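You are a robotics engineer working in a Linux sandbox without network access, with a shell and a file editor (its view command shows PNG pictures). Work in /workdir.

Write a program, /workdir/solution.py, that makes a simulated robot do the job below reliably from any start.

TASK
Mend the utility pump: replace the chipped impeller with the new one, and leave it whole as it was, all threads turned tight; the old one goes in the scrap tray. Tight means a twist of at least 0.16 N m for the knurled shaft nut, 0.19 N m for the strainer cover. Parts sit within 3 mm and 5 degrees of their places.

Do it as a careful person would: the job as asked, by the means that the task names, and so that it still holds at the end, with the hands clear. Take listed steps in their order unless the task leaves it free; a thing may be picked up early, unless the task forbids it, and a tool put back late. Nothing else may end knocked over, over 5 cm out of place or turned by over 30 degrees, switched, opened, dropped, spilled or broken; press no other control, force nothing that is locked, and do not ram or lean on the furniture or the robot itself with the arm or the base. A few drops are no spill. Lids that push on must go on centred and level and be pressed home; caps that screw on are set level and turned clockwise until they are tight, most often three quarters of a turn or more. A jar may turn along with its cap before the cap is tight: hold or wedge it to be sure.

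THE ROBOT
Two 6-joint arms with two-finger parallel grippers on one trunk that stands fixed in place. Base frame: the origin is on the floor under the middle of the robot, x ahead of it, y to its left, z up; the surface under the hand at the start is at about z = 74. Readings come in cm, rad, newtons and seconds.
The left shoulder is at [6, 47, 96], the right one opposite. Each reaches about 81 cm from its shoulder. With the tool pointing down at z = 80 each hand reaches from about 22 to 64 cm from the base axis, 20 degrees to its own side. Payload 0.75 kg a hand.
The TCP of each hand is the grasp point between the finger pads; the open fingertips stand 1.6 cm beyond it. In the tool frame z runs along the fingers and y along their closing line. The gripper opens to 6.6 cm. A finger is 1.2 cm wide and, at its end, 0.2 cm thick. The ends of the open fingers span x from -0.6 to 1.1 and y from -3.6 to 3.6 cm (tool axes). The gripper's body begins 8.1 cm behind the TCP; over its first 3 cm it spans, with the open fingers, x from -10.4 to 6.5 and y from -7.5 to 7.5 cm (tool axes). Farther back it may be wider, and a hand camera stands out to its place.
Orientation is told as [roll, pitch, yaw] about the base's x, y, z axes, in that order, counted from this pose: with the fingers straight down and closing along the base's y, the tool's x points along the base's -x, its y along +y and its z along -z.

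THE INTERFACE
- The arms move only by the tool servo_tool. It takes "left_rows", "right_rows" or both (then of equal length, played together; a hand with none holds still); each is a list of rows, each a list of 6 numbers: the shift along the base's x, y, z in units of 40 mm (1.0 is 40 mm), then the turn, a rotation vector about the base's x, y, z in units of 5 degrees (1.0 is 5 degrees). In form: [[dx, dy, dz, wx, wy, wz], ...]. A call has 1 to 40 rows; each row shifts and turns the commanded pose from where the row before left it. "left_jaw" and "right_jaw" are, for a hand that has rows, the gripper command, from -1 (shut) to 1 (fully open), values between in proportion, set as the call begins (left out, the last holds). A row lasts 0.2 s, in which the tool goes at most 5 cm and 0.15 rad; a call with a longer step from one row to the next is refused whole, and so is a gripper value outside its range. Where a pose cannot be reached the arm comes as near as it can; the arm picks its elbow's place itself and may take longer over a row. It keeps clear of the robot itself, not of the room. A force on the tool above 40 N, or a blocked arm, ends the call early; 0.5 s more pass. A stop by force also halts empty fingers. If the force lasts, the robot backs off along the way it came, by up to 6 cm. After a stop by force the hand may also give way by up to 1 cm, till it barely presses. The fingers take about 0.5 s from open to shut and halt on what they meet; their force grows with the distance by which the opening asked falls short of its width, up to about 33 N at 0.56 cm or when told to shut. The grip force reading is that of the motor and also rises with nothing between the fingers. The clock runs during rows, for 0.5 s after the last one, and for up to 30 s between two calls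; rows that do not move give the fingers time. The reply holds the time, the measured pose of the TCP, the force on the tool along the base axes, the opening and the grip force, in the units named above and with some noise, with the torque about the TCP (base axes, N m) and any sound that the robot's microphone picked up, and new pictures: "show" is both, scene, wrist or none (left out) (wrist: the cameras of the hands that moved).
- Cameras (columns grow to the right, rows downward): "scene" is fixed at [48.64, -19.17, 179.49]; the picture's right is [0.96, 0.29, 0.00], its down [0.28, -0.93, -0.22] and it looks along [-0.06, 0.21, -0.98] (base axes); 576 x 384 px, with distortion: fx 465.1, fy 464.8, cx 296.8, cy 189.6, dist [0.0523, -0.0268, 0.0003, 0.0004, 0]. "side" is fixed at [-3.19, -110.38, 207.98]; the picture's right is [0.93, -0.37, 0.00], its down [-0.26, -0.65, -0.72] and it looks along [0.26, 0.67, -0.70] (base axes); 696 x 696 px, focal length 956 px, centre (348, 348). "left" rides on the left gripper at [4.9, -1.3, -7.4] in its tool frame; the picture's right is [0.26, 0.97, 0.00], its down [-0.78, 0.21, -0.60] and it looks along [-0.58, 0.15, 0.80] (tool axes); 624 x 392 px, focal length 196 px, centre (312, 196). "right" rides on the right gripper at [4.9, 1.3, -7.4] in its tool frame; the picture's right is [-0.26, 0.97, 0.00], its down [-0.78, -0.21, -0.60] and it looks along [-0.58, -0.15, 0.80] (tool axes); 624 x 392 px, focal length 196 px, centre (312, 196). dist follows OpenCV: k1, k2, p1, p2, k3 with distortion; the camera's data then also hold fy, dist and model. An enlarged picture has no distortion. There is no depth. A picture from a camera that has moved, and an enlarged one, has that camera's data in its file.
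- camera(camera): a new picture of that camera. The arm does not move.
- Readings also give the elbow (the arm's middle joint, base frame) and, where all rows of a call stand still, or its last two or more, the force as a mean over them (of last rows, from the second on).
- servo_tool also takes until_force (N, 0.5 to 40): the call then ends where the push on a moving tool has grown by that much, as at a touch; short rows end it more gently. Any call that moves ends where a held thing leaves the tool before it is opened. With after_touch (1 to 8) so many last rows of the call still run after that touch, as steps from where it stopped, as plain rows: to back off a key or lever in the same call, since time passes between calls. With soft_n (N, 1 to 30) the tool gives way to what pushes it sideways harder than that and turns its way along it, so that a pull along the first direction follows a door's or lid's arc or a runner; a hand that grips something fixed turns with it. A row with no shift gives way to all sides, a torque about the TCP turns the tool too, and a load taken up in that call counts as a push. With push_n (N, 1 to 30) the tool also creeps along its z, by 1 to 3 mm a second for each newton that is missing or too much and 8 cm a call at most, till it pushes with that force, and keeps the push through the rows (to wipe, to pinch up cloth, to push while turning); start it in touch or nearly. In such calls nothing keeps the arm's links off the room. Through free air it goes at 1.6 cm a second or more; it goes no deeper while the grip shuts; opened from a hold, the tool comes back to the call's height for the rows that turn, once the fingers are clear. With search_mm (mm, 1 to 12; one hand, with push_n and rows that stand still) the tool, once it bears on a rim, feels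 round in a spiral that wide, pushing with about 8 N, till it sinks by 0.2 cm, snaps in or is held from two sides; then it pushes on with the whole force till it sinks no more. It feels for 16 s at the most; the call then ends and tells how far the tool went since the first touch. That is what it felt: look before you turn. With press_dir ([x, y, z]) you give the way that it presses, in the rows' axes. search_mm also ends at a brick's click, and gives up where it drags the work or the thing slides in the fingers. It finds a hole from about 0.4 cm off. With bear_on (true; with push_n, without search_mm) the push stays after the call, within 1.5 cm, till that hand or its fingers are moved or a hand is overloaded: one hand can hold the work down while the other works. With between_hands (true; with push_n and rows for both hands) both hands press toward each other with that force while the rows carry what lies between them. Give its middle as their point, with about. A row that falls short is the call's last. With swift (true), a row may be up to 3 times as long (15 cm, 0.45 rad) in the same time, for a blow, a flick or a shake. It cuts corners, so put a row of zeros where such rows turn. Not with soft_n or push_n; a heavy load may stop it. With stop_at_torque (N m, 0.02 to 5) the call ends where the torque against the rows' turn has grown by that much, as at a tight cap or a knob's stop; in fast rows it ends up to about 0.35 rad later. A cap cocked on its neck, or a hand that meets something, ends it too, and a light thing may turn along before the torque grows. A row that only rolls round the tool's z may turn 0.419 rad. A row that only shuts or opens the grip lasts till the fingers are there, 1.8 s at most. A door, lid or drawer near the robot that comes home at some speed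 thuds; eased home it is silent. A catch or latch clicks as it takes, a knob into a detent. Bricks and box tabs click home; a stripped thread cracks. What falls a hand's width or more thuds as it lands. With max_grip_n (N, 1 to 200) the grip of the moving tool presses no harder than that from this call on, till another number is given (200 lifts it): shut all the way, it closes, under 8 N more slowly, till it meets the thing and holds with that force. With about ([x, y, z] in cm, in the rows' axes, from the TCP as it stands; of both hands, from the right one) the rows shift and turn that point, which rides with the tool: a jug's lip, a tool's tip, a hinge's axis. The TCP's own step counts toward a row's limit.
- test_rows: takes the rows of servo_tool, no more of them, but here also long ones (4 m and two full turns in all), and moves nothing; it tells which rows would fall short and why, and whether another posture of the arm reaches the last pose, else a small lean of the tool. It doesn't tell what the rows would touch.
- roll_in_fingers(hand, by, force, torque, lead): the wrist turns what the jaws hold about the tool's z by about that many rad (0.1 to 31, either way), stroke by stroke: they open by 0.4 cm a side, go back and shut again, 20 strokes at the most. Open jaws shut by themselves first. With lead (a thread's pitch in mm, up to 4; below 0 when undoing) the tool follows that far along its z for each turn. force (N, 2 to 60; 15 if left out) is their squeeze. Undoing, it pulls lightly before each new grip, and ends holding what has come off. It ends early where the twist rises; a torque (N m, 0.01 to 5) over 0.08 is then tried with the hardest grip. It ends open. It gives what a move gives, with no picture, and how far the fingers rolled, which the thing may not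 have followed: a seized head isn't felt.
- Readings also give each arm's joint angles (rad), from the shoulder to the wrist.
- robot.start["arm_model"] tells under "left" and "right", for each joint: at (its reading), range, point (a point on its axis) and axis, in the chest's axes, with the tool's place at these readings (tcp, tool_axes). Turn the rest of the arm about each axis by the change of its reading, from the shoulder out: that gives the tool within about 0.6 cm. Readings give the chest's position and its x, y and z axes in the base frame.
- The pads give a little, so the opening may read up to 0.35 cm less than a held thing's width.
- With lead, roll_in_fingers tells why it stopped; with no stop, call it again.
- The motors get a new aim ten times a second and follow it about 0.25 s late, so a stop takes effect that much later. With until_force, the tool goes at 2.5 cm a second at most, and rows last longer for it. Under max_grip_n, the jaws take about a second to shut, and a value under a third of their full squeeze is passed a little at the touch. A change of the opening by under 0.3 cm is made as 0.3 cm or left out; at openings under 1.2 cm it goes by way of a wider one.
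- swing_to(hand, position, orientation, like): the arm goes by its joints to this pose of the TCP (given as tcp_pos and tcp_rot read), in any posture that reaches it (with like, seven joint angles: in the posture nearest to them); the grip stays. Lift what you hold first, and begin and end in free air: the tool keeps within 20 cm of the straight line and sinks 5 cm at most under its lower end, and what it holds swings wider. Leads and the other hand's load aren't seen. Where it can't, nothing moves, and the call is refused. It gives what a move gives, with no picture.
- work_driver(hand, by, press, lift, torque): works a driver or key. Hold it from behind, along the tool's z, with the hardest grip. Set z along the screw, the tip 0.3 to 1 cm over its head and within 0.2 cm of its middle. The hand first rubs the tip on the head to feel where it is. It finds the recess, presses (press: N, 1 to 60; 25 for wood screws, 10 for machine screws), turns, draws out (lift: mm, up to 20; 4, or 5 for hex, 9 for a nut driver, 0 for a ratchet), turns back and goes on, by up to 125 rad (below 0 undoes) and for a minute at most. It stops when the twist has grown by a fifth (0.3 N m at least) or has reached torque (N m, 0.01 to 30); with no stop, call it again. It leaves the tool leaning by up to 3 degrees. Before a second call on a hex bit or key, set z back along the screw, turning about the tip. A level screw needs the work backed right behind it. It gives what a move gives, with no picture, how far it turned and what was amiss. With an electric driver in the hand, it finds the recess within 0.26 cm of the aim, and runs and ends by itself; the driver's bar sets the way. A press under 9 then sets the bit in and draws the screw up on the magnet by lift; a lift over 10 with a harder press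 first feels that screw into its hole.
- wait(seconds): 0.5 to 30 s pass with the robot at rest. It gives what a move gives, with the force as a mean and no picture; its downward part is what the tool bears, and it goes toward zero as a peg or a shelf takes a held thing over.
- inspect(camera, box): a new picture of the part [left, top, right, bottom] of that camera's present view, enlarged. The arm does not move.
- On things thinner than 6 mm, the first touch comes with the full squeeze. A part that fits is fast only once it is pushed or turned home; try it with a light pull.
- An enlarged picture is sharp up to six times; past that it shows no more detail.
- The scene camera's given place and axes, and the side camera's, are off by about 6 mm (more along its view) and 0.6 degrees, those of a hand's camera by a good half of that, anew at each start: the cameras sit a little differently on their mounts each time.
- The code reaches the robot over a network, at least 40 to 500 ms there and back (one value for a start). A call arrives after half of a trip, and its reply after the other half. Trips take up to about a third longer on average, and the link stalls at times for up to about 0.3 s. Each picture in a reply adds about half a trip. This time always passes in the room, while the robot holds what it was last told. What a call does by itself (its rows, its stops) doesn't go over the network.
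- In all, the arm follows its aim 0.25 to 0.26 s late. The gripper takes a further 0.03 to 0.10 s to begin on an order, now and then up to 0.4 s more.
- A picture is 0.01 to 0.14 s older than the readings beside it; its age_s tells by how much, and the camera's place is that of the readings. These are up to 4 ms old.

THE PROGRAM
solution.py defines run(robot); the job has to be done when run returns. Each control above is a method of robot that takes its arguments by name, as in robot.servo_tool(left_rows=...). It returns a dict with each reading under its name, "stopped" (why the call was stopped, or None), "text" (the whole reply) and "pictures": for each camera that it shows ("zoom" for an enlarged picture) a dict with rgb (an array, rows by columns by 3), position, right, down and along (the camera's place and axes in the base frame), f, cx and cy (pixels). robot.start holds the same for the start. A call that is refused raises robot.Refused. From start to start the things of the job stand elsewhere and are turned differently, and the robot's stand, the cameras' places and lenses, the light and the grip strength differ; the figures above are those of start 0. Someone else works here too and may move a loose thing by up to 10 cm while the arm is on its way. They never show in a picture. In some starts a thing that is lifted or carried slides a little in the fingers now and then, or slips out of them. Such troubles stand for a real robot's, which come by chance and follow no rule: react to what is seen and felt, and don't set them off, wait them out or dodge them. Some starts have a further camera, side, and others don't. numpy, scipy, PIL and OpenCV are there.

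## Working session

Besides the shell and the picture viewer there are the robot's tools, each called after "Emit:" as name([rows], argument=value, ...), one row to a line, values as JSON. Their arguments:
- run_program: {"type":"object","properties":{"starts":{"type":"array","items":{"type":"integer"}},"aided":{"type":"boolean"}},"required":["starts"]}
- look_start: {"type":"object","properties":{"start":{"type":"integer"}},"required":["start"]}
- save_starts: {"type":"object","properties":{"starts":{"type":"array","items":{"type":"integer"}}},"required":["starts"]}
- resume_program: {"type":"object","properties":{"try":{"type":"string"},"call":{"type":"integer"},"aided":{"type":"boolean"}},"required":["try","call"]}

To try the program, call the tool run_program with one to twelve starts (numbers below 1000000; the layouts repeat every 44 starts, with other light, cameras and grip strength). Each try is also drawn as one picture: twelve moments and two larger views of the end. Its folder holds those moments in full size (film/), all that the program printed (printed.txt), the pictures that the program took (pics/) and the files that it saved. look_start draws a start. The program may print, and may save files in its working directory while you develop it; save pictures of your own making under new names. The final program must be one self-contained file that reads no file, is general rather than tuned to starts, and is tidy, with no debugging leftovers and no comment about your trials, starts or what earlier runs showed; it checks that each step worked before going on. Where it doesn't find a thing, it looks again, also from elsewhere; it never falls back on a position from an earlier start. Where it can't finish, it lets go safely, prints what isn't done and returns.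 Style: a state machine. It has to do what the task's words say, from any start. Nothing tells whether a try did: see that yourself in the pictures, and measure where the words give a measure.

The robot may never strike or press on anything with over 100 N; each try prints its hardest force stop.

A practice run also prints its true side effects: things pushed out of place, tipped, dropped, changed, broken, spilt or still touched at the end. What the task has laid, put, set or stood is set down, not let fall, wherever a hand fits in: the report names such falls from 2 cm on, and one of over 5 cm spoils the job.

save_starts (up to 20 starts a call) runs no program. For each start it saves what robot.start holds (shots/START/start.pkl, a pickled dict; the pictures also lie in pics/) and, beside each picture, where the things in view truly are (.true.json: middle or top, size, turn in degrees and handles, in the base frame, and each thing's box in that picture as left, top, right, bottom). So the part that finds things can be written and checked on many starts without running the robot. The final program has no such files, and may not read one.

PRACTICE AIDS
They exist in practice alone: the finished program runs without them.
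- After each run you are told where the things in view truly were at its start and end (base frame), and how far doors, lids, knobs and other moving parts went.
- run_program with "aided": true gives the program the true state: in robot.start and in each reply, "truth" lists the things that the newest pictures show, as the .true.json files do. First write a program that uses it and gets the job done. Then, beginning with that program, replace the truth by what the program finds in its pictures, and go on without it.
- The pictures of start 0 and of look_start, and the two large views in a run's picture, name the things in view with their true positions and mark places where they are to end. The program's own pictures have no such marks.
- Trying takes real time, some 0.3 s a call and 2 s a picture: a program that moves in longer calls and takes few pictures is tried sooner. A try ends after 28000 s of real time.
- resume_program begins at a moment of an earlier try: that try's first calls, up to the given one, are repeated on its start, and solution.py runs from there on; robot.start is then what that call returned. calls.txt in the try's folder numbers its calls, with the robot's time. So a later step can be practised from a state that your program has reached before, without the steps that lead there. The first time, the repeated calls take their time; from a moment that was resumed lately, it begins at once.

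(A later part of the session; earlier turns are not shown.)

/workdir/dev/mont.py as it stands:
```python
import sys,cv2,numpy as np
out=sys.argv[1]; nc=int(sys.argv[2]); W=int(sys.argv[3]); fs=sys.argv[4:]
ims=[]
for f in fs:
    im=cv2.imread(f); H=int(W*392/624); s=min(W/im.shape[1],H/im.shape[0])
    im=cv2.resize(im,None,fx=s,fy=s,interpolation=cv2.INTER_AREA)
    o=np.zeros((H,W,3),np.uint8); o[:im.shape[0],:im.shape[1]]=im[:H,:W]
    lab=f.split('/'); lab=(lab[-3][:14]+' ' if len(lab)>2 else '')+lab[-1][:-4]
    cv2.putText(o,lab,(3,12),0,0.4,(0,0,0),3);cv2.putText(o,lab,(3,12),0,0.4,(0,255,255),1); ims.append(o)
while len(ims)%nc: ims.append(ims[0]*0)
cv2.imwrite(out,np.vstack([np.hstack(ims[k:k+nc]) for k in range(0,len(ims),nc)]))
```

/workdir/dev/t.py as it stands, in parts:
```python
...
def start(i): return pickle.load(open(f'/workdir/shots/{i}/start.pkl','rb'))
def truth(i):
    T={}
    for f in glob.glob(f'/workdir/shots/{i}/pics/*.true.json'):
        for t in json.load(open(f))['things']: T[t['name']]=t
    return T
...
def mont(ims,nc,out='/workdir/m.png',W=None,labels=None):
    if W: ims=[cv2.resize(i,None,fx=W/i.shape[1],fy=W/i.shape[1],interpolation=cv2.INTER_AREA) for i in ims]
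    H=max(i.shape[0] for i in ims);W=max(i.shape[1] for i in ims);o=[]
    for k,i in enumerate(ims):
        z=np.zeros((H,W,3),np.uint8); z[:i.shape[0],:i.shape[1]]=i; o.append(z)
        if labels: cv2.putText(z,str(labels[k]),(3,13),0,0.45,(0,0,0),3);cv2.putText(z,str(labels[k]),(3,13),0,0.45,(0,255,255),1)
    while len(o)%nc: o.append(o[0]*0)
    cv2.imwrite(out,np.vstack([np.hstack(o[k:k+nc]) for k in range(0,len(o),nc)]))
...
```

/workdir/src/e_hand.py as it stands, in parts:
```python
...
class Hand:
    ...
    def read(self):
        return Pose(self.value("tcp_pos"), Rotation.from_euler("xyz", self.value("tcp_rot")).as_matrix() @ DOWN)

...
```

```bash
cd /workdir && cat > dev/a12.py <<'E'
exec(open('/workdir/dev/t.py').read())
ims=[]
for i in range(20):
    T=truth(i); s=start(i); b=T['pump repair board']['centre']; t=T.get('scrap tray inside',{}).get('top'); l=T.get('leaflet')
    d=np.hypot(t[0]-6,t[1]+47) if t else 0
    print(i,'pump',b[0]+2,b[1],'dL %.1f'%np.hypot(b[0]+2-6,b[1]-47),'tray',t,T.get('scrap tray inside',{}).get('yaw'),'dR %.1f'%d,'leaf',l and (l['centre'][:2],l['yaw']),'L',s['left_tcp_pos'],'R',s['right_tcp_pos'],len(s['pictures']), np.round(s['pictures']['scene']['position']))
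    ims.append(s['pictures']['scene']['rgb'][:,:,::-1].copy())
mont(ims,4,W=480,labels=list(range(20)))
E
python3 dev/a12.py
```

```text
0 pump 38.5 10.0 dL 49.2 tray [63.9, -21.5, 74.4] -91.0 dR 63.3 leaf ([65.4, 8.5], -80.0) L [32.7, 13.55, 104.07] R [27.92, -7.18, 108.39] 4 [ 49. -19. 179.]
1 pump 43.5 10.0 dL 52.7 tray [67.3, -25.1, 74.4] -90.0 dR 65.1 leaf ([65.6, 4.4], -93.0) L [27.04, 10.53, 108.12] R [33.44, -11.21, 103.99] 4 [ 49.  -7. 181.]
2 pump 38.5 10.0 dL 49.2 tray [62.6, -31.4, 74.4] -85.0 dR 58.7 leaf ([60.7, 3.1], -88.0) L [36.7, 19.99, 104.12] R [31.48, -16.13, 109.7] 4 [ 41.  -2. 182.]
3 pump 38.5 10.0 dL 49.2 tray [53.2, -29.8, 74.4] -101.0 dR 50.2 leaf ([64.6, 11.7], -102.0) L [31.29, 16.62, 104.12] R [32.7, -13.26, 104.02] 4 [ 55.   1. 183.]
4 pump 43.5 15.0 dL 49.3 tray [64.8, -22.2, 74.4] -80.0 dR 63.8 leaf ([66.9, 8.9], -83.0) L [35.12, 22.74, 104.13] R [34.14, -8.53, 103.92] 4 [ 36.   3. 180.]
5 pump 43.5 20.0 dL 46.2 tray [54.1, -21.5, 74.4] -56.0 dR 54.4 leaf None L [27.32, 22.64, 114.38] R [34.21, -8.45, 103.95] 4 [ 20.  -4. 184.]
6 pump 43.5 10.0 dL 52.7 tray [53.9, -39.1, 74.4] -89.0 dR 48.5 leaf None L [26.34, 12.19, 110.4] R [36.61, -20.02, 104.11] 4 [  9. -32. 209.]
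7 pump 43.5 20.0 dL 46.2 tray [65.9, -15.4, 74.4] -68.0 dR 67.7 leaf ([71.7, 24.2], -106.0) L [34.77, 23.28, 104.15] R [28.38, -4.91, 103.94] 4 [ 31.  -7. 183.]
8 pump 43.5 15.0 dL 49.3 tray [54.7, -33.5, 74.4] -92.0 dR 50.5 leaf None L [29.71, 74.47, 103.13] R [27.8, -7.93, 108.02] 4 [  4.  -0. 194.]
9 pump 38.5 10.0 dL 49.2 tray [60.3, -25.1, 74.4] -118.0 dR 58.5 leaf ([68.6, 12.5], -88.0) L [31.82, 15.52, 104.05] R [26.22, -12.13, 110.02] 4 [ 41. -11. 181.]
10 pump 43.5 20.0 dL 46.2 tray [66.0, -22.1, 74.4] -110.0 dR 65.0 leaf ([69.1, 23.3], -79.0) L [34.1, 24.3, 104.16] R [34.12, -8.65, 103.93] 4 [ 15.  -2. 179.]
11 pump 48.5 15.0 dL 53.2 tray [66.1, -24.7, 74.4] -95.0 dR 64.1 leaf None L [34.42, 23.78, 108.77] R [27.24, -9.61, 108.11] 4 [ 24.  -1. 177.]
12 pump 38.5 0.0 dL 57.1 tray [63.1, -35.4, 74.4] -113.0 dR 58.3 leaf ([66.5, 5.5], -78.0) L [28.48, 4.95, 103.92] R [30.8, -17.37, 108.61] 4 [ 10. -27. 177.]
13 pump 38.5 5.0 dL 53.1 tray [52.9, -44.0, 74.4] -118.0 dR 47.0 leaf ([65.6, 10.4], -90.0) L [34.17, 9.01, 103.99] R [26.13, -12.35, 107.94] 4 [  9. -18. 186.]
14 pump 38.5 5.0 dL 53.1 tray [48.0, -36.0, 74.4] -128.0 dR 43.4 leaf ([68.3, 5.9], -87.0) L [33.9, 9.88, 103.97] R [35.01, -22.87, 104.11] 4 [ 42.  -9. 185.]
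15 pump 43.5 10.0 dL 52.7 tray [57.8, -32.2, 74.4] -66.0 dR 53.9 leaf None L [31.83, 15.49, 104.06] R [32.13, -14.58, 104.06] 4 [ 50. -12. 185.]
16 pump 43.5 15.0 dL 49.3 tray [64.9, -31.3, 74.4] -96.0 dR 61.0 leaf ([66.2, 5.5], -94.0) L [29.64, 74.53, 102.97] R [33.17, -12.1, 104.01] 4 [ 38.  27. 204.]
17 pump 43.5 15.0 dL 49.3 tray [66.0, -32.1, 74.4] -85.0 dR 61.8 leaf None L [29.89, 18.94, 112.13] R [33.68, -10.39, 103.98] 4 [ 26.   3. 184.]
18 pump 48.5 15.0 dL 53.2 tray [55.1, -33.8, 74.4] -106.0 dR 50.8 leaf None L [32.26, 14.54, 104.03] R [28.12, -6.32, 107.29] 4 [ 24.  -6. 183.]
19 pump 38.5 5.0 dL 53.1 tray [46.1, -32.5, 74.4] -111.0 dR 42.6 leaf ([68.2, -4.6], -85.0) L [34.39, 7.76, 103.89] R [31.15, -16.74, 104.12] 4 [  2. -24. 173.]
```

View /workdir/m.png

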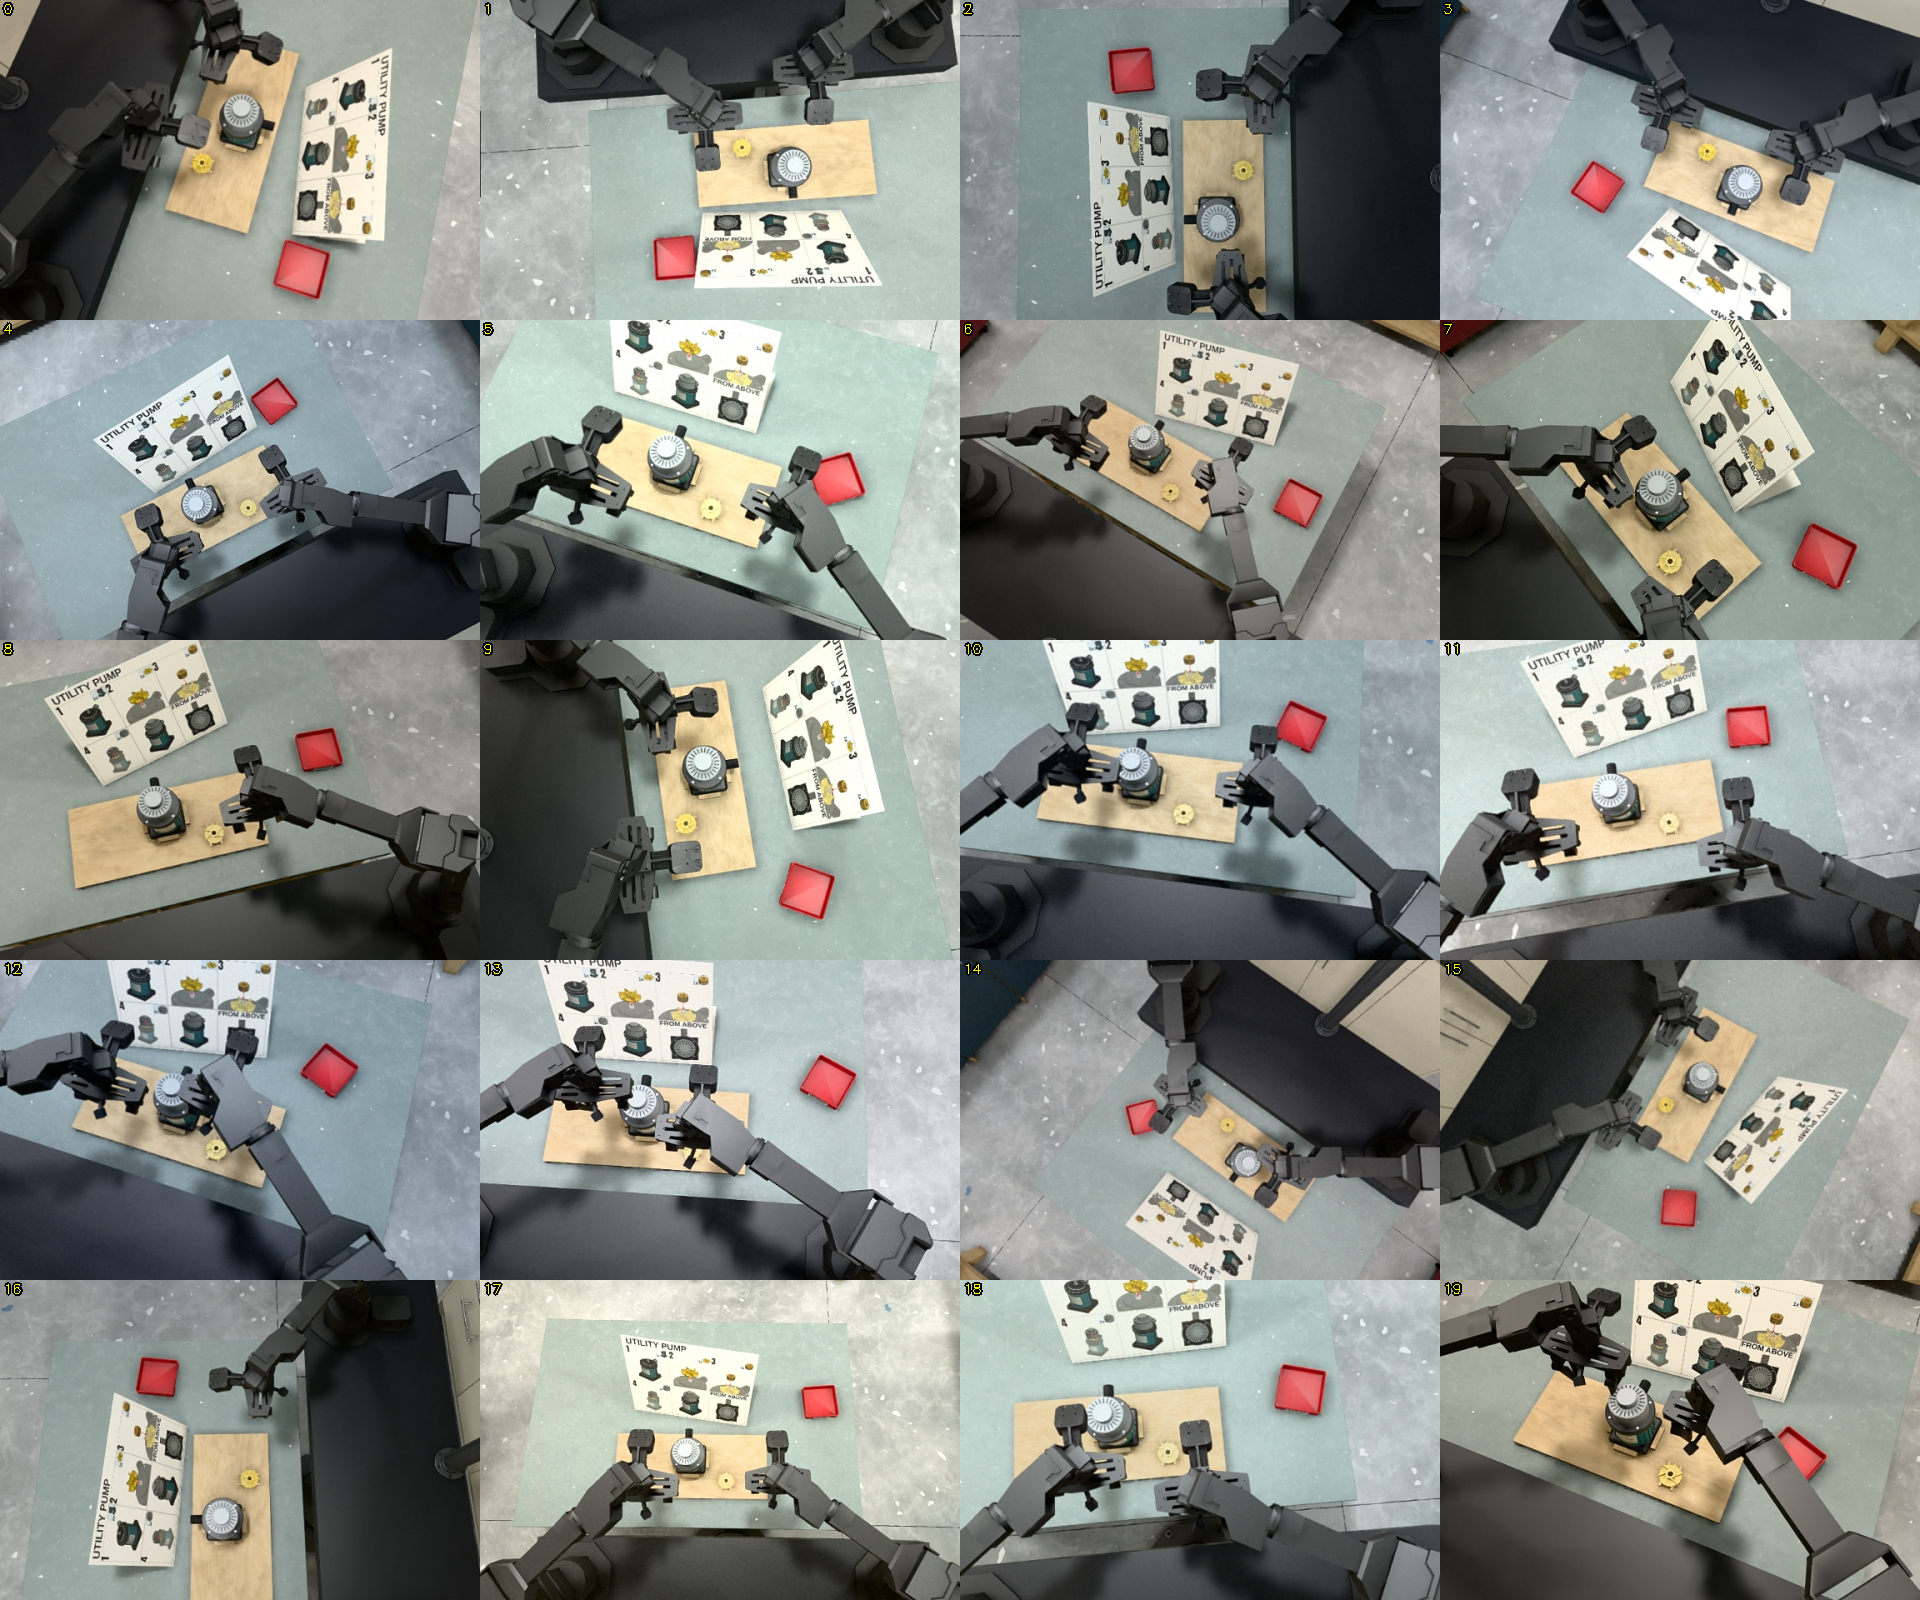

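```bash
cd /workdir && for r in 010 012 013 014 020 021 022 023 024 025; do echo $r $(ls runs/${r}_start0/pics/*.png | xargs -n1 basename | tr '\n' ' '); done
```

```text
010 000_left.png 000_right.png 000_scene.png 000_side.png 005_zoom.png 009_left.png 012_left.png 020_left.png 033_left.png 034_zoom.png 040_left.png 060_left.png 061_zoom.png 067_left.png 077_left.png 078_zoom.png 080_left.png 084_left.png 087_left.png 088_zoom.png 093_left.png 095_left.png 096_zoom.png 098_left.png 099_zoom.png 101_left.png 103_zoom.png 105_zoom.png 106_zoom.png
012 200_left.png 203_left.png 206_left.png 211_zoom.png 225_left.png 236_zoom.png 250_left.png 256_zoom.png 269_left.png 284_zoom.png 297_left.png 305_zoom.png 314_left.png 315_zoom.png 318_left.png 320_left.png 321_zoom.png 326_left.png 327_zoom.png 330_left.png 331_zoom.png
013 332_zoom.png
014 333_zoom.png 336_left.png 339_left.png 344_left.png 362_left.png 363_zoom.png 365_left.png 366_zoom.png 377_left.png 378_zoom.png 380_left.png 391_left.png 407_left.png 417_left.png 427_left.png 434_left.png 443_left.png 451_left.png
020
021 393_left.png 395_left.png 397_left.png 403_left.png 405_left.png 406_zoom.png 417_left.png 418_zoom.png 422_left.png 423_zoom.png 427_left.png 444_left.png 445_zoom.png
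022 438_zoom.png 443_left.png 446_left.png 456_left.png 457_zoom.png 461_left.png 464_left.png 468_left.png 469_zoom.png 555_left.png 556_zoom.png
023
024 581_left.png 582_zoom.png 585_left.png 586_zoom.png 593_left.png 594_zoom.png 597_left.png 598_zoom.png 603_left.png
025 663_left.png 666_left.png 667_left.png 698_left.png 724_left.png 751_left.pngls: cannot access 'runs/020_start0/pics/*.png': No such file or directory
basename: missing operand
Try 'basename --help' for more information.
ls: cannot access 'runs/023_start0/pics/*.png': No such file or directory
basename: missing operand
Try 'basename --help' for more information.
```

```bash
cd /workdir && python3 dev/mont.py m.png 3 624 runs/010_start0/pics/{033_left,034_zoom,077_left,087_left,088_zoom,095_left,096_zoom,098_left,099_zoom}.png runs/012_start0/pics/{314_left,315_zoom,320_left,321_zoom,330_left,331_zoom}.png
```

```text
(no output)
```

View /workdir/m.png

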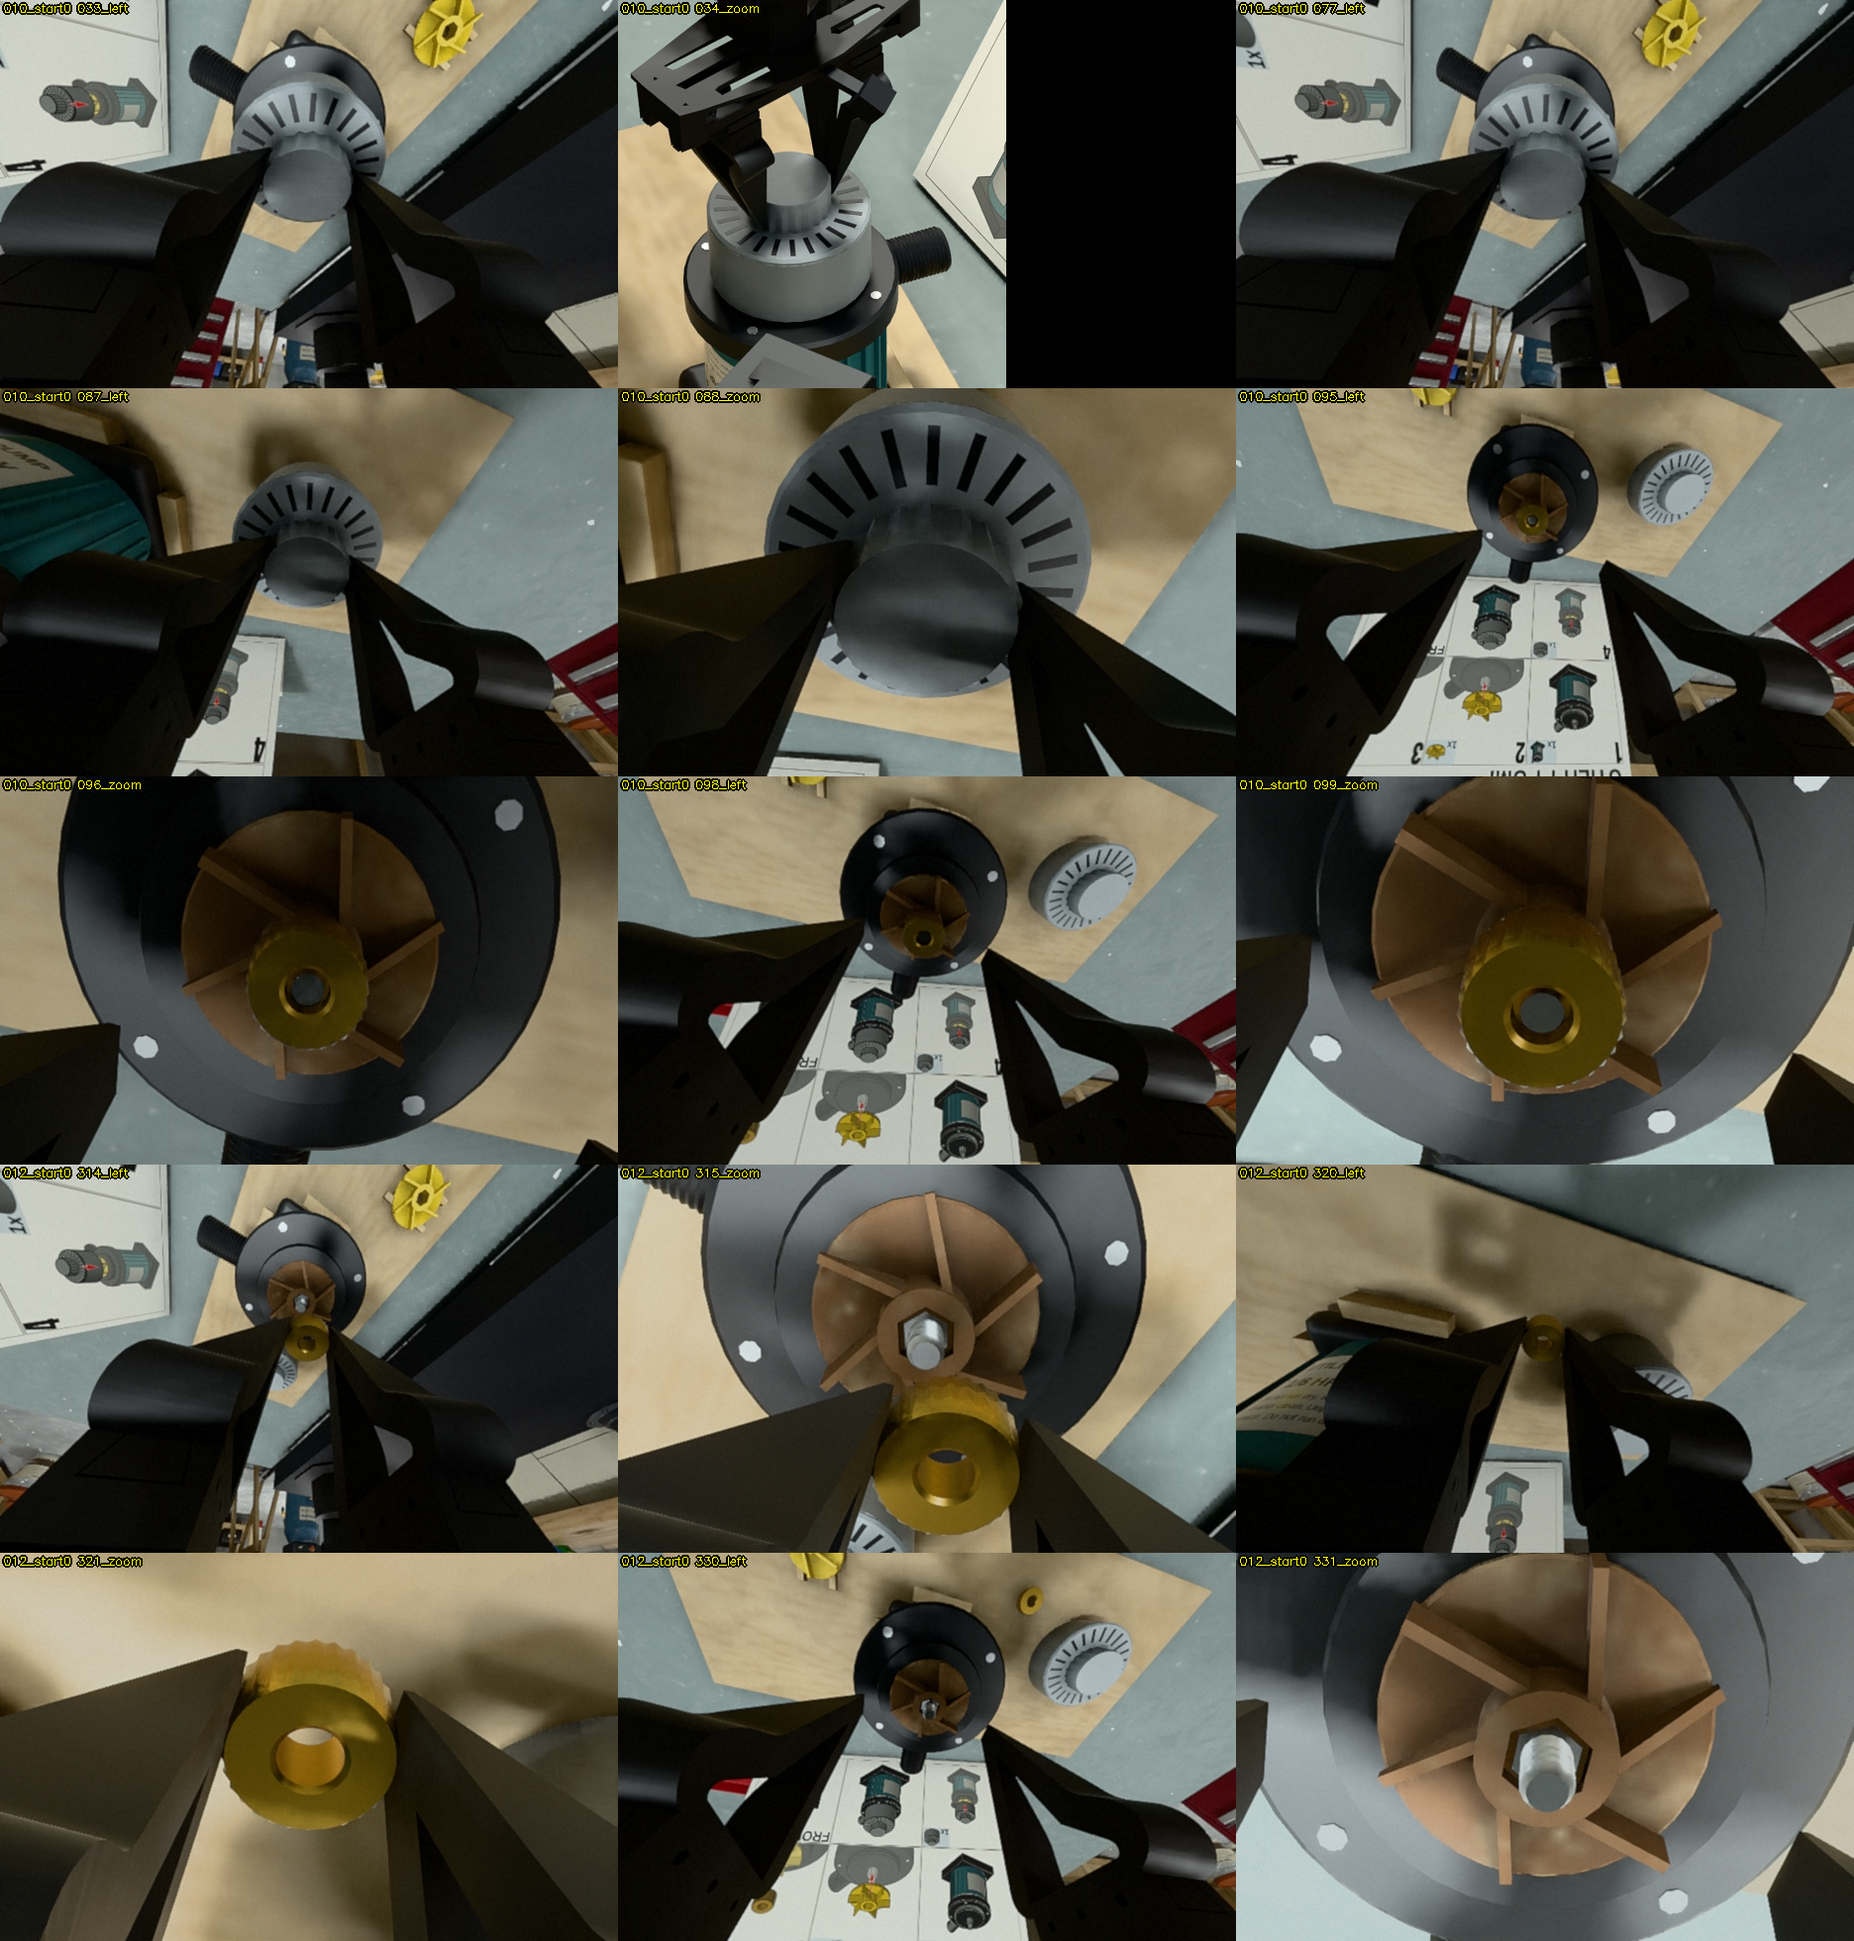

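```bash
cd /workdir && python3 dev/mont.py m.png 3 624 runs/021_start0/pics/{405_left,406_zoom,418_zoom,422_left,423_zoom,445_zoom}.png runs/022_start0/pics/{456_left,457_zoom,469_zoom}.png runs/024_start0/pics/{585_left,586_zoom,597_left}.png
```

```text
(no output)
```

View /workdir/m.png

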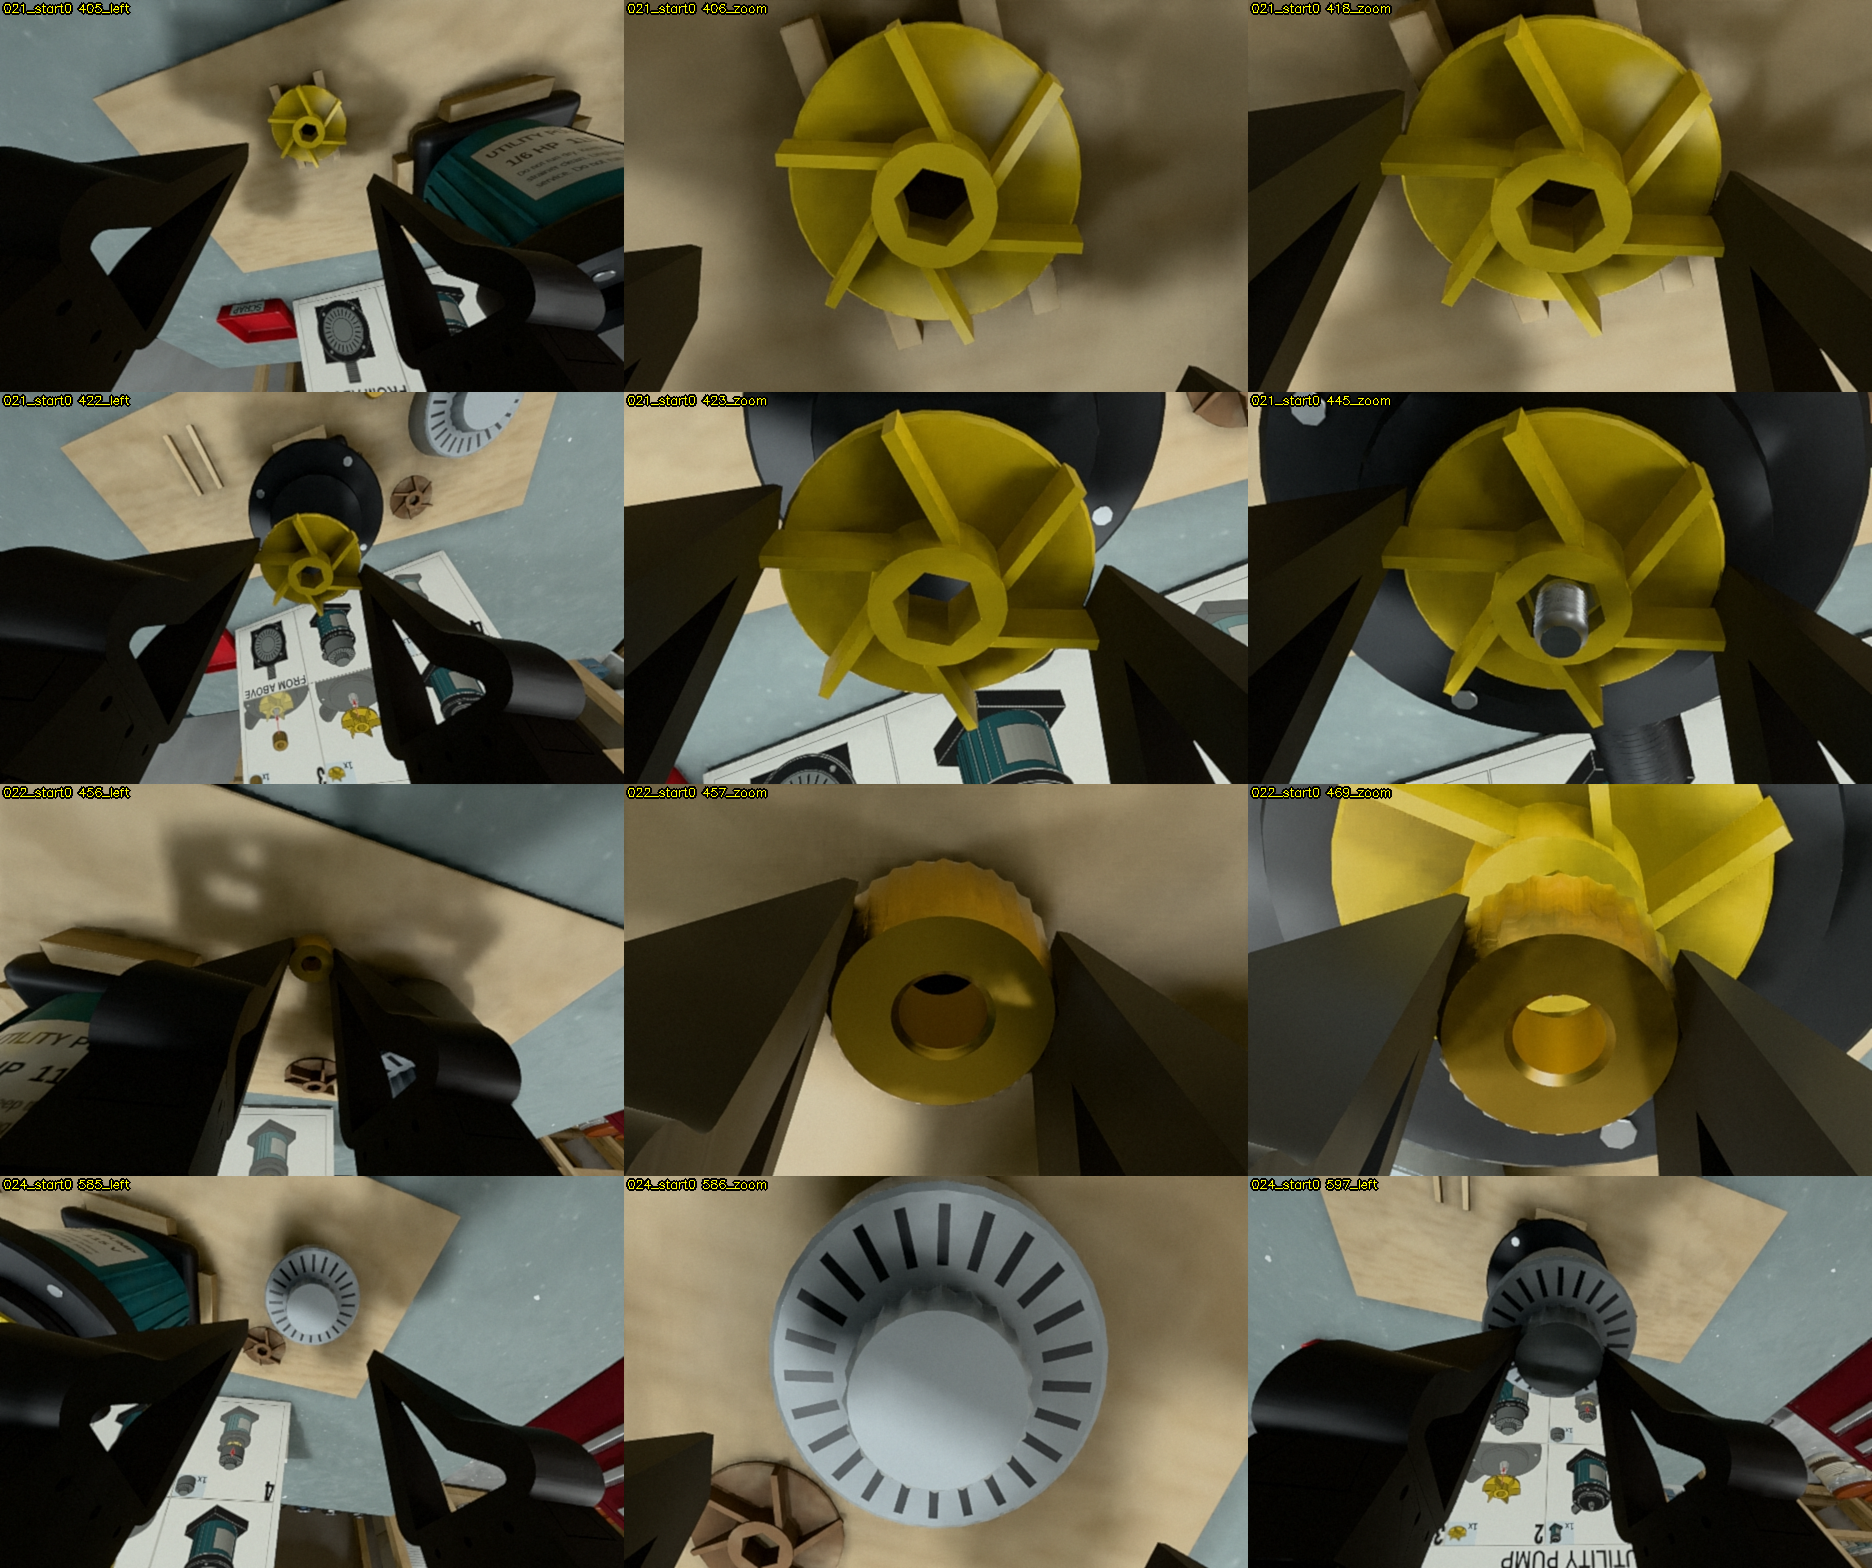

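```bash
cd /workdir && cat dev/e13.py dev/e14.py dev/e15.py | cut -c1-260; echo; cat runs/023_start0/printed.txt | cut -c1-200 | tail -32
```

```text
@dev
def run(robot):
    link,h,R=setup(robot)
    board=Pose([36.5,10,BOARD_Z]); ax=np.array([38.45,10.05,0]); at=lambda z,yaw,d=(0,0): tool_pose([ax[0]+d[0],ax[1]+d[1],z],yaw)
    h.nudge([0,0,3]); a=h.read; resync(h); h.aim=a; rep(h,'sync')
    h.locate(board); y0=-31*DEG
    spot=board([6,12,0]); h.go(tool_pose(spot+[0,0,21],y0)); h.locate(board); h.go(tool_pose(spot+[0,0,5],y0)); h.locate(board)
    h.nudge([0,0,-4.5],step=0.25,until_force=4); rep(h,'down','chipped'); h.jaws(6.6); rep(h,'open','chipped'); h.nudge([0,0,20])
    p=np.array([31,-2.5,0]); h.go(tool_pose(p+[0,4,95],y0)); h.go(tool_pose(p+[0,0,90],y0)); h.locate(board); h.go(tool_pose(p+[0,0,83],y0)); h.level(tool_pose(p+[0,0,82],y0)); v=h.locate(board); print(h.fit.errors,h.fit.shares); h.close_up(v,p+[0,0,77],3.5)
    h.settle(tool_pose(p+[0,0,80],y0)); h.settle(tool_pose(p+[0,0,78.0],y0),0.1,0.12); rep(h,'set','new'); h.jaws(0); rep(h,'grip','new'); v=h.view(); h.close_up(v,p+[0,0,77],3.2)
    h.nudge([0,0,11],step=1); rep(h,'lift','new'); h.go(tool_pose(p+[0,4,96],y0)); h.go(at(97,y0)); v=h.locate(board); h.close_up(v,h.pose([0,0,1]),3.2); rep(h,'over','new','util')
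    T=at(94,y0); h.go(T); h.level(T); h.locate(board); h.settle(at(92.8,y0)); rep(h,'hover','new')
    h.nudge([0,0,-3.6],step=0.2,until_force=6); rep(h,'down','new')
    for i in range(5):
        c=h.aim
        h.follow([c.moved(rotation=UP*4.5*DEG*np.sin(k*np.pi/4)) for k in range(17)],1,push_n=5); rep(h,'wiggle','new')
        if h.pose.p[2]<90.1: break
    print(link.readings['text'][-400:])
    if h.pose.p[2]>90.3:
        h.follow([],3,push_n=8,search_mm=3); rep(h,'search','new'); print(link.readings['text'][-400:])
    v=h.locate(board); h.close_up(v,h.pose([0,0,1]),3.2)
@dev
def run(robot):
    link,h,R=setup(robot)
    board=Pose([36.5,10,BOARD_Z]); ax=np.array([38.47,10.0,0]); at=lambda z,yaw,d=(0,0): tool_pose([ax[0]+d[0],ax[1]+d[1],z],yaw)
    h.offset=np.array([38.44,9.9,90.1])-h.read.p
    c=h.aim; h.follow([c.moved(rotation=UP*4*DEG*np.sin(k*np.pi/4)) for k in range(17)],1,push_n=14); rep(h,'press','new')
    h.jaws(6.6); rep(h,'open','new'); h.nudge([0,0,7]); a=h.read; resync(h); h.aim=a; h.adrift=False; rep(h,'sync','new'); h.locate(board)
    p=np.array([30.4,18.7,0]); h.go(tool_pose(p+[0,0,96],0),jaw=0.2); h.go(tool_pose(p+[0,0,88],0)); h.level(tool_pose(p+[0,0,87],0)); h.locate(board)
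    h.go(tool_pose(p+[0,0,80],0)); h.settle(tool_pose(p+[0,0,77.25],0),0.1,0.12); rep(h,'set','nut'); h.jaws(0); rep(h,'grip','nut'); v=h.view(); h.close_up(v,p+[0,0,76],2)
    y0=h.heading(ax)+2.75
    h.nudge([0,0,19]); h.go(at(97,0)); h.locate(board); h.go(at(95,y0)); h.level(at(94.5,y0)); h.locate(board); h.settle(at(92.9,y0)); rep(h,'hover','nut'); v=h.locate(board); h.close_up(v,np.r_[ax[:2],91],2)
    h.follow([],5,push_n=3); rep(h,'down','nut')
    for k in range(9):
        for i in range(2):
            st=h.roll(-2.74,push_n=3,stop_at_torque=0.2); rep(h,'turn','nut')
            if st: break
        if st: break
        z=h.pose.p[2]; h.jaws(3.6); rep(h,'open','nut'); h.nudge([0,0,2]); h.roll(5.48,step=0.4); h.settle(at(z,y0),0.1,0.2); h.jaws(0); rep(h,'grip','nut')
    v=h.locate(board); h.close_up(v,np.r_[ax[:2],90],2.5)
@dev
def run(robot):
    link,h,R=setup(robot)
    h.offset=np.array([38.49,10.18,91.7])-h.read.p
    h.roll(-35*DEG); rep(h,'turn','nut')
    for i in range(26):
        st=h.roll(-2.5*DEG,rest=2); rep(h,'turn','nut')
        if st: break

1 t806 turn [38.56 10.2  91.66] y-85.5 [ 0.1 -3.2] lag [-0.07 -0.02  0.04] [-4.  5.  6.] Mz 0.11 w 2.11 |  knurled [38.5, 9.9, 90.2] [89.6, 90.8] y65.0 t0 
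2 t807 turn [38.57 10.2  91.66] y-87.9 [ 0.1 -3.2] lag [-0.08 -0.02  0.04] [-1.  3.  8.] Mz 0.14 w 2.11 |  knurled [38.5, 9.9, 90.2] [89.6, 90.8] y63.0 t0 
3 t809 turn [38.57 10.2  91.66] y-90.6 [ 0.1 -3.2] lag [-0.08 -0.02  0.04] [-2.  4.  7.] Mz 0.13 w 2.11 |  knurled [38.5, 9.9, 90.2] [89.6, 90.8] y60.0 t0 
4 t810 turn [38.57 10.2  91.66] y-92.8 [ 0.1 -3.1] lag [-0.08 -0.02  0.04] [-6.  9.  5.] Mz 0.13 w 2.11 |  knurled [38.5, 9.9, 90.2] [89.6, 90.8] y58.0 t0 
5 t811 turn [38.58 10.2  91.66] y-95.5 [ 0.1 -3.1] lag [-0.09 -0.02  0.04] [-6.  9.  4.] Mz 0.11 w 2.11 |  knurled [38.5, 9.9, 90.2] [89.6, 90.8] y55.0 t0 
6 t812 turn [38.58 10.2  91.66] y-97.8 [ 0.1 -3.1] lag [-0.09 -0.02  0.04] [-7.  9.  3.] Mz 0.1 w 2.11 |  knurled [38.5, 9.9, 90.2] [89.6, 90.8] y53.0 t0 
7 t813 turn [38.59 10.2  91.65] y-100.3 [ 0.1 -3.1] lag [-0.1  -0.02  0.05] [-6.  8.  3.] Mz 0.13 w 2.11 |  knurled [38.5, 9.9, 90.2] [89.6, 90.8] y50.0 t0 
8 t815 turn [38.59 10.2  91.65] y-102.8 [ 0.1 -3.1] lag [-0.1  -0.02  0.05] [-6.  7.  3.] Mz 0.14 w 2.11 |  knurled [38.5, 9.9, 90.1] [89.5, 90.8] y48.0 t0 
9 t816 turn [38.63 10.21 91.64] y-105.5 [ 0.2 -2.6] lag [-0.14 -0.03  0.06] [-2.  3.  7.] Mz 0.09 w 2.11 |  knurled [38.5, 9.9, 90.1] [89.5, 90.7] y45.0 t0 
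10 t817 turn [38.64 10.21 91.64] y-108.2 [ 0.2 -2.6] lag [-0.15 -0.03  0.06] [-5.  5.  7.] Mz 0.12 w 2.11 |  knurled [38.5, 9.9, 90.1] [89.5, 90.7] y42.0 t0 
11 t818 turn [38.65 10.2  91.64] y-110.4 [ 0.1 -2.6] lag [-0.16 -0.02  0.06] [ 1. -0. 10.] Mz 0.12 w 2.11 |  knurled [38.5, 9.9, 90.1] [89.5, 90.7] y40.0 t0 
12 t819 turn [38.64 10.2  91.64] y-112.6 [ 0.1 -2.5] lag [-0.15 -0.02  0.06] [-6.  9.  4.] Mz 0.11 w 2.11 |  knurled [38.5, 9.9, 90.1] [89.5, 90.7] y37.0 t0 
13 t820 turn [38.65 10.2  91.64] y-115.2 [ 0.2 -2.5] lag [-0.16 -0.02  0.06] [-7.  9.  2.] Mz 0.14 w 2.11 |  knurled [38.5, 9.9, 90.1] [89.5, 90.7] y35.0 t0 
14 t822 turn [38.65 10.2  91.63] y-117.7 [ 0.2 -2.5] lag [-0.16 -0.02  0.07] [-7.  7.  3.] Mz 0.2 w 2.11 |  knurled [38.5, 9.9, 90.1] [89.5, 90.7] y32.0 t0 
15 t823 turn [38.66 10.2  91.63] y-120.1 [ 0.2 -2.4] lag [-0.17 -0.02  0.07] [-6.  8.  4.] Mz 0.22 w 2.11 |  knurled [38.5, 9.9, 90.1] [89.5, 90.7] y30.0 t0 
16 t824 turn [38.67 10.19 91.62] y-122.4 [ 0.3 -2.3] lag [-0.18 -0.01  0.08] [-8.  9.  4.] Mz 0.21 w 2.11 |  knurled [38.5, 9.9, 90.1] [89.5, 90.7] y28.0 t0 
17 t825 turn [38.68 10.18 91.62] y-125.1 [ 0.2 -2.1] lag [-0.19  0.    0.08] [-0.  0.  8.] Mz 0.3 w 2.11 |  knurled [38.5, 9.9, 90.1] [89.5, 90.7] y25.0 t0 
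18 t826 turn [38.68 10.19 91.62] y-127.2 [ 0.2 -2.1] lag [-0.19 -0.01  0.08] [-0.  1.  6.] Mz 0.42 w 2.11 |  knurled [38.5, 9.9, 90.1] [89.5, 90.7] y24.0 t0 
19 t828 turn [38.69 10.21 91.63] y-129.5 [ 0.2 -2.3] lag [-0.2  -0.03  0.07] [-3.  4.  6.] Mz 0.4 w 2.11 |  knurled [38.5, 9.9, 90.1] [89.5, 90.7] y23.0 t0 
20 t829 turn [38.72 10.24 91.63] y-132.2 [ 0.2 -2.3] lag [-0.23 -0.06  0.07] [-4.  6.  5.] Mz 0.37 w 2.11 |  knurled [38.5, 9.9, 90.1] [89.5, 90.7] y23.0 t0 
21 t830 turn [38.75 10.26 91.62] y-134.6 [ 0.3 -2.1] lag [-0.26 -0.08  0.08] [-6.  9.  3.] Mz 0.33 w 2.15 |  knurled [38.5, 9.9, 90.1] [89.5, 90.7] y23.0 t0 
22 t831 turn [38.79 10.28 91.62] y-136.9 [ 0.3 -2.1] lag [-0.3  -0.1   0.08] [-6.  9.  4.] Mz 0.31 w 2.15 |  knurled [38.5, 9.9, 90.1] [89.5, 90.7] y23.0 t0 
23 t832 turn [38.86 10.29 91.62] y-140.3 [ 0.4 -2.2] lag [-0.37 -0.11  0.08] [-2.  5.  3.] Mz 0.11 w 2.15 |  knurled [38.5, 9.9, 90.1] [89.5, 90.7] y23.0 t0 
24 t834 turn [38.91 10.3  91.62] y-142.6 [ 0.4 -2.2] lag [-0.42 -0.12  0.08] [-4.  6.  3.] Mz 0.13 w 2.11 |  knurled [38.5, 9.9, 90.1] [89.5, 90.7] y23.0 t0 
25 t835 turn [38.96 10.32 91.62] y-145.1 [ 0.4 -2.3] lag [-0.47 -0.14  0.08] [-4.  7.  3.] Mz 0.14 w 2.07 |  knurled [38.5, 9.9, 90.1] [89.5, 90.7] y23.0 t0 
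26 t836 turn [39.   10.32 91.62] y-147.4 [ 0.5 -2.4] lag [-0.51 -0.14  0.08] [-3.  7.  3.] Mz 0.18 w 2.04 |  knurled [38.5, 9.9, 90.1] [89.5, 90.7] y23.0 t0 
27 t837 turn [39.03 10.35 91.62] y-150.0 [ 0.5 -2.6] lag [-0.54 -0.17  0.08] [-3.  7.  3.] Mz 0.23 w 2.04 |  knurled [38.5, 9.9, 90.1] [89.5, 90.7] y23.0 t0 
```

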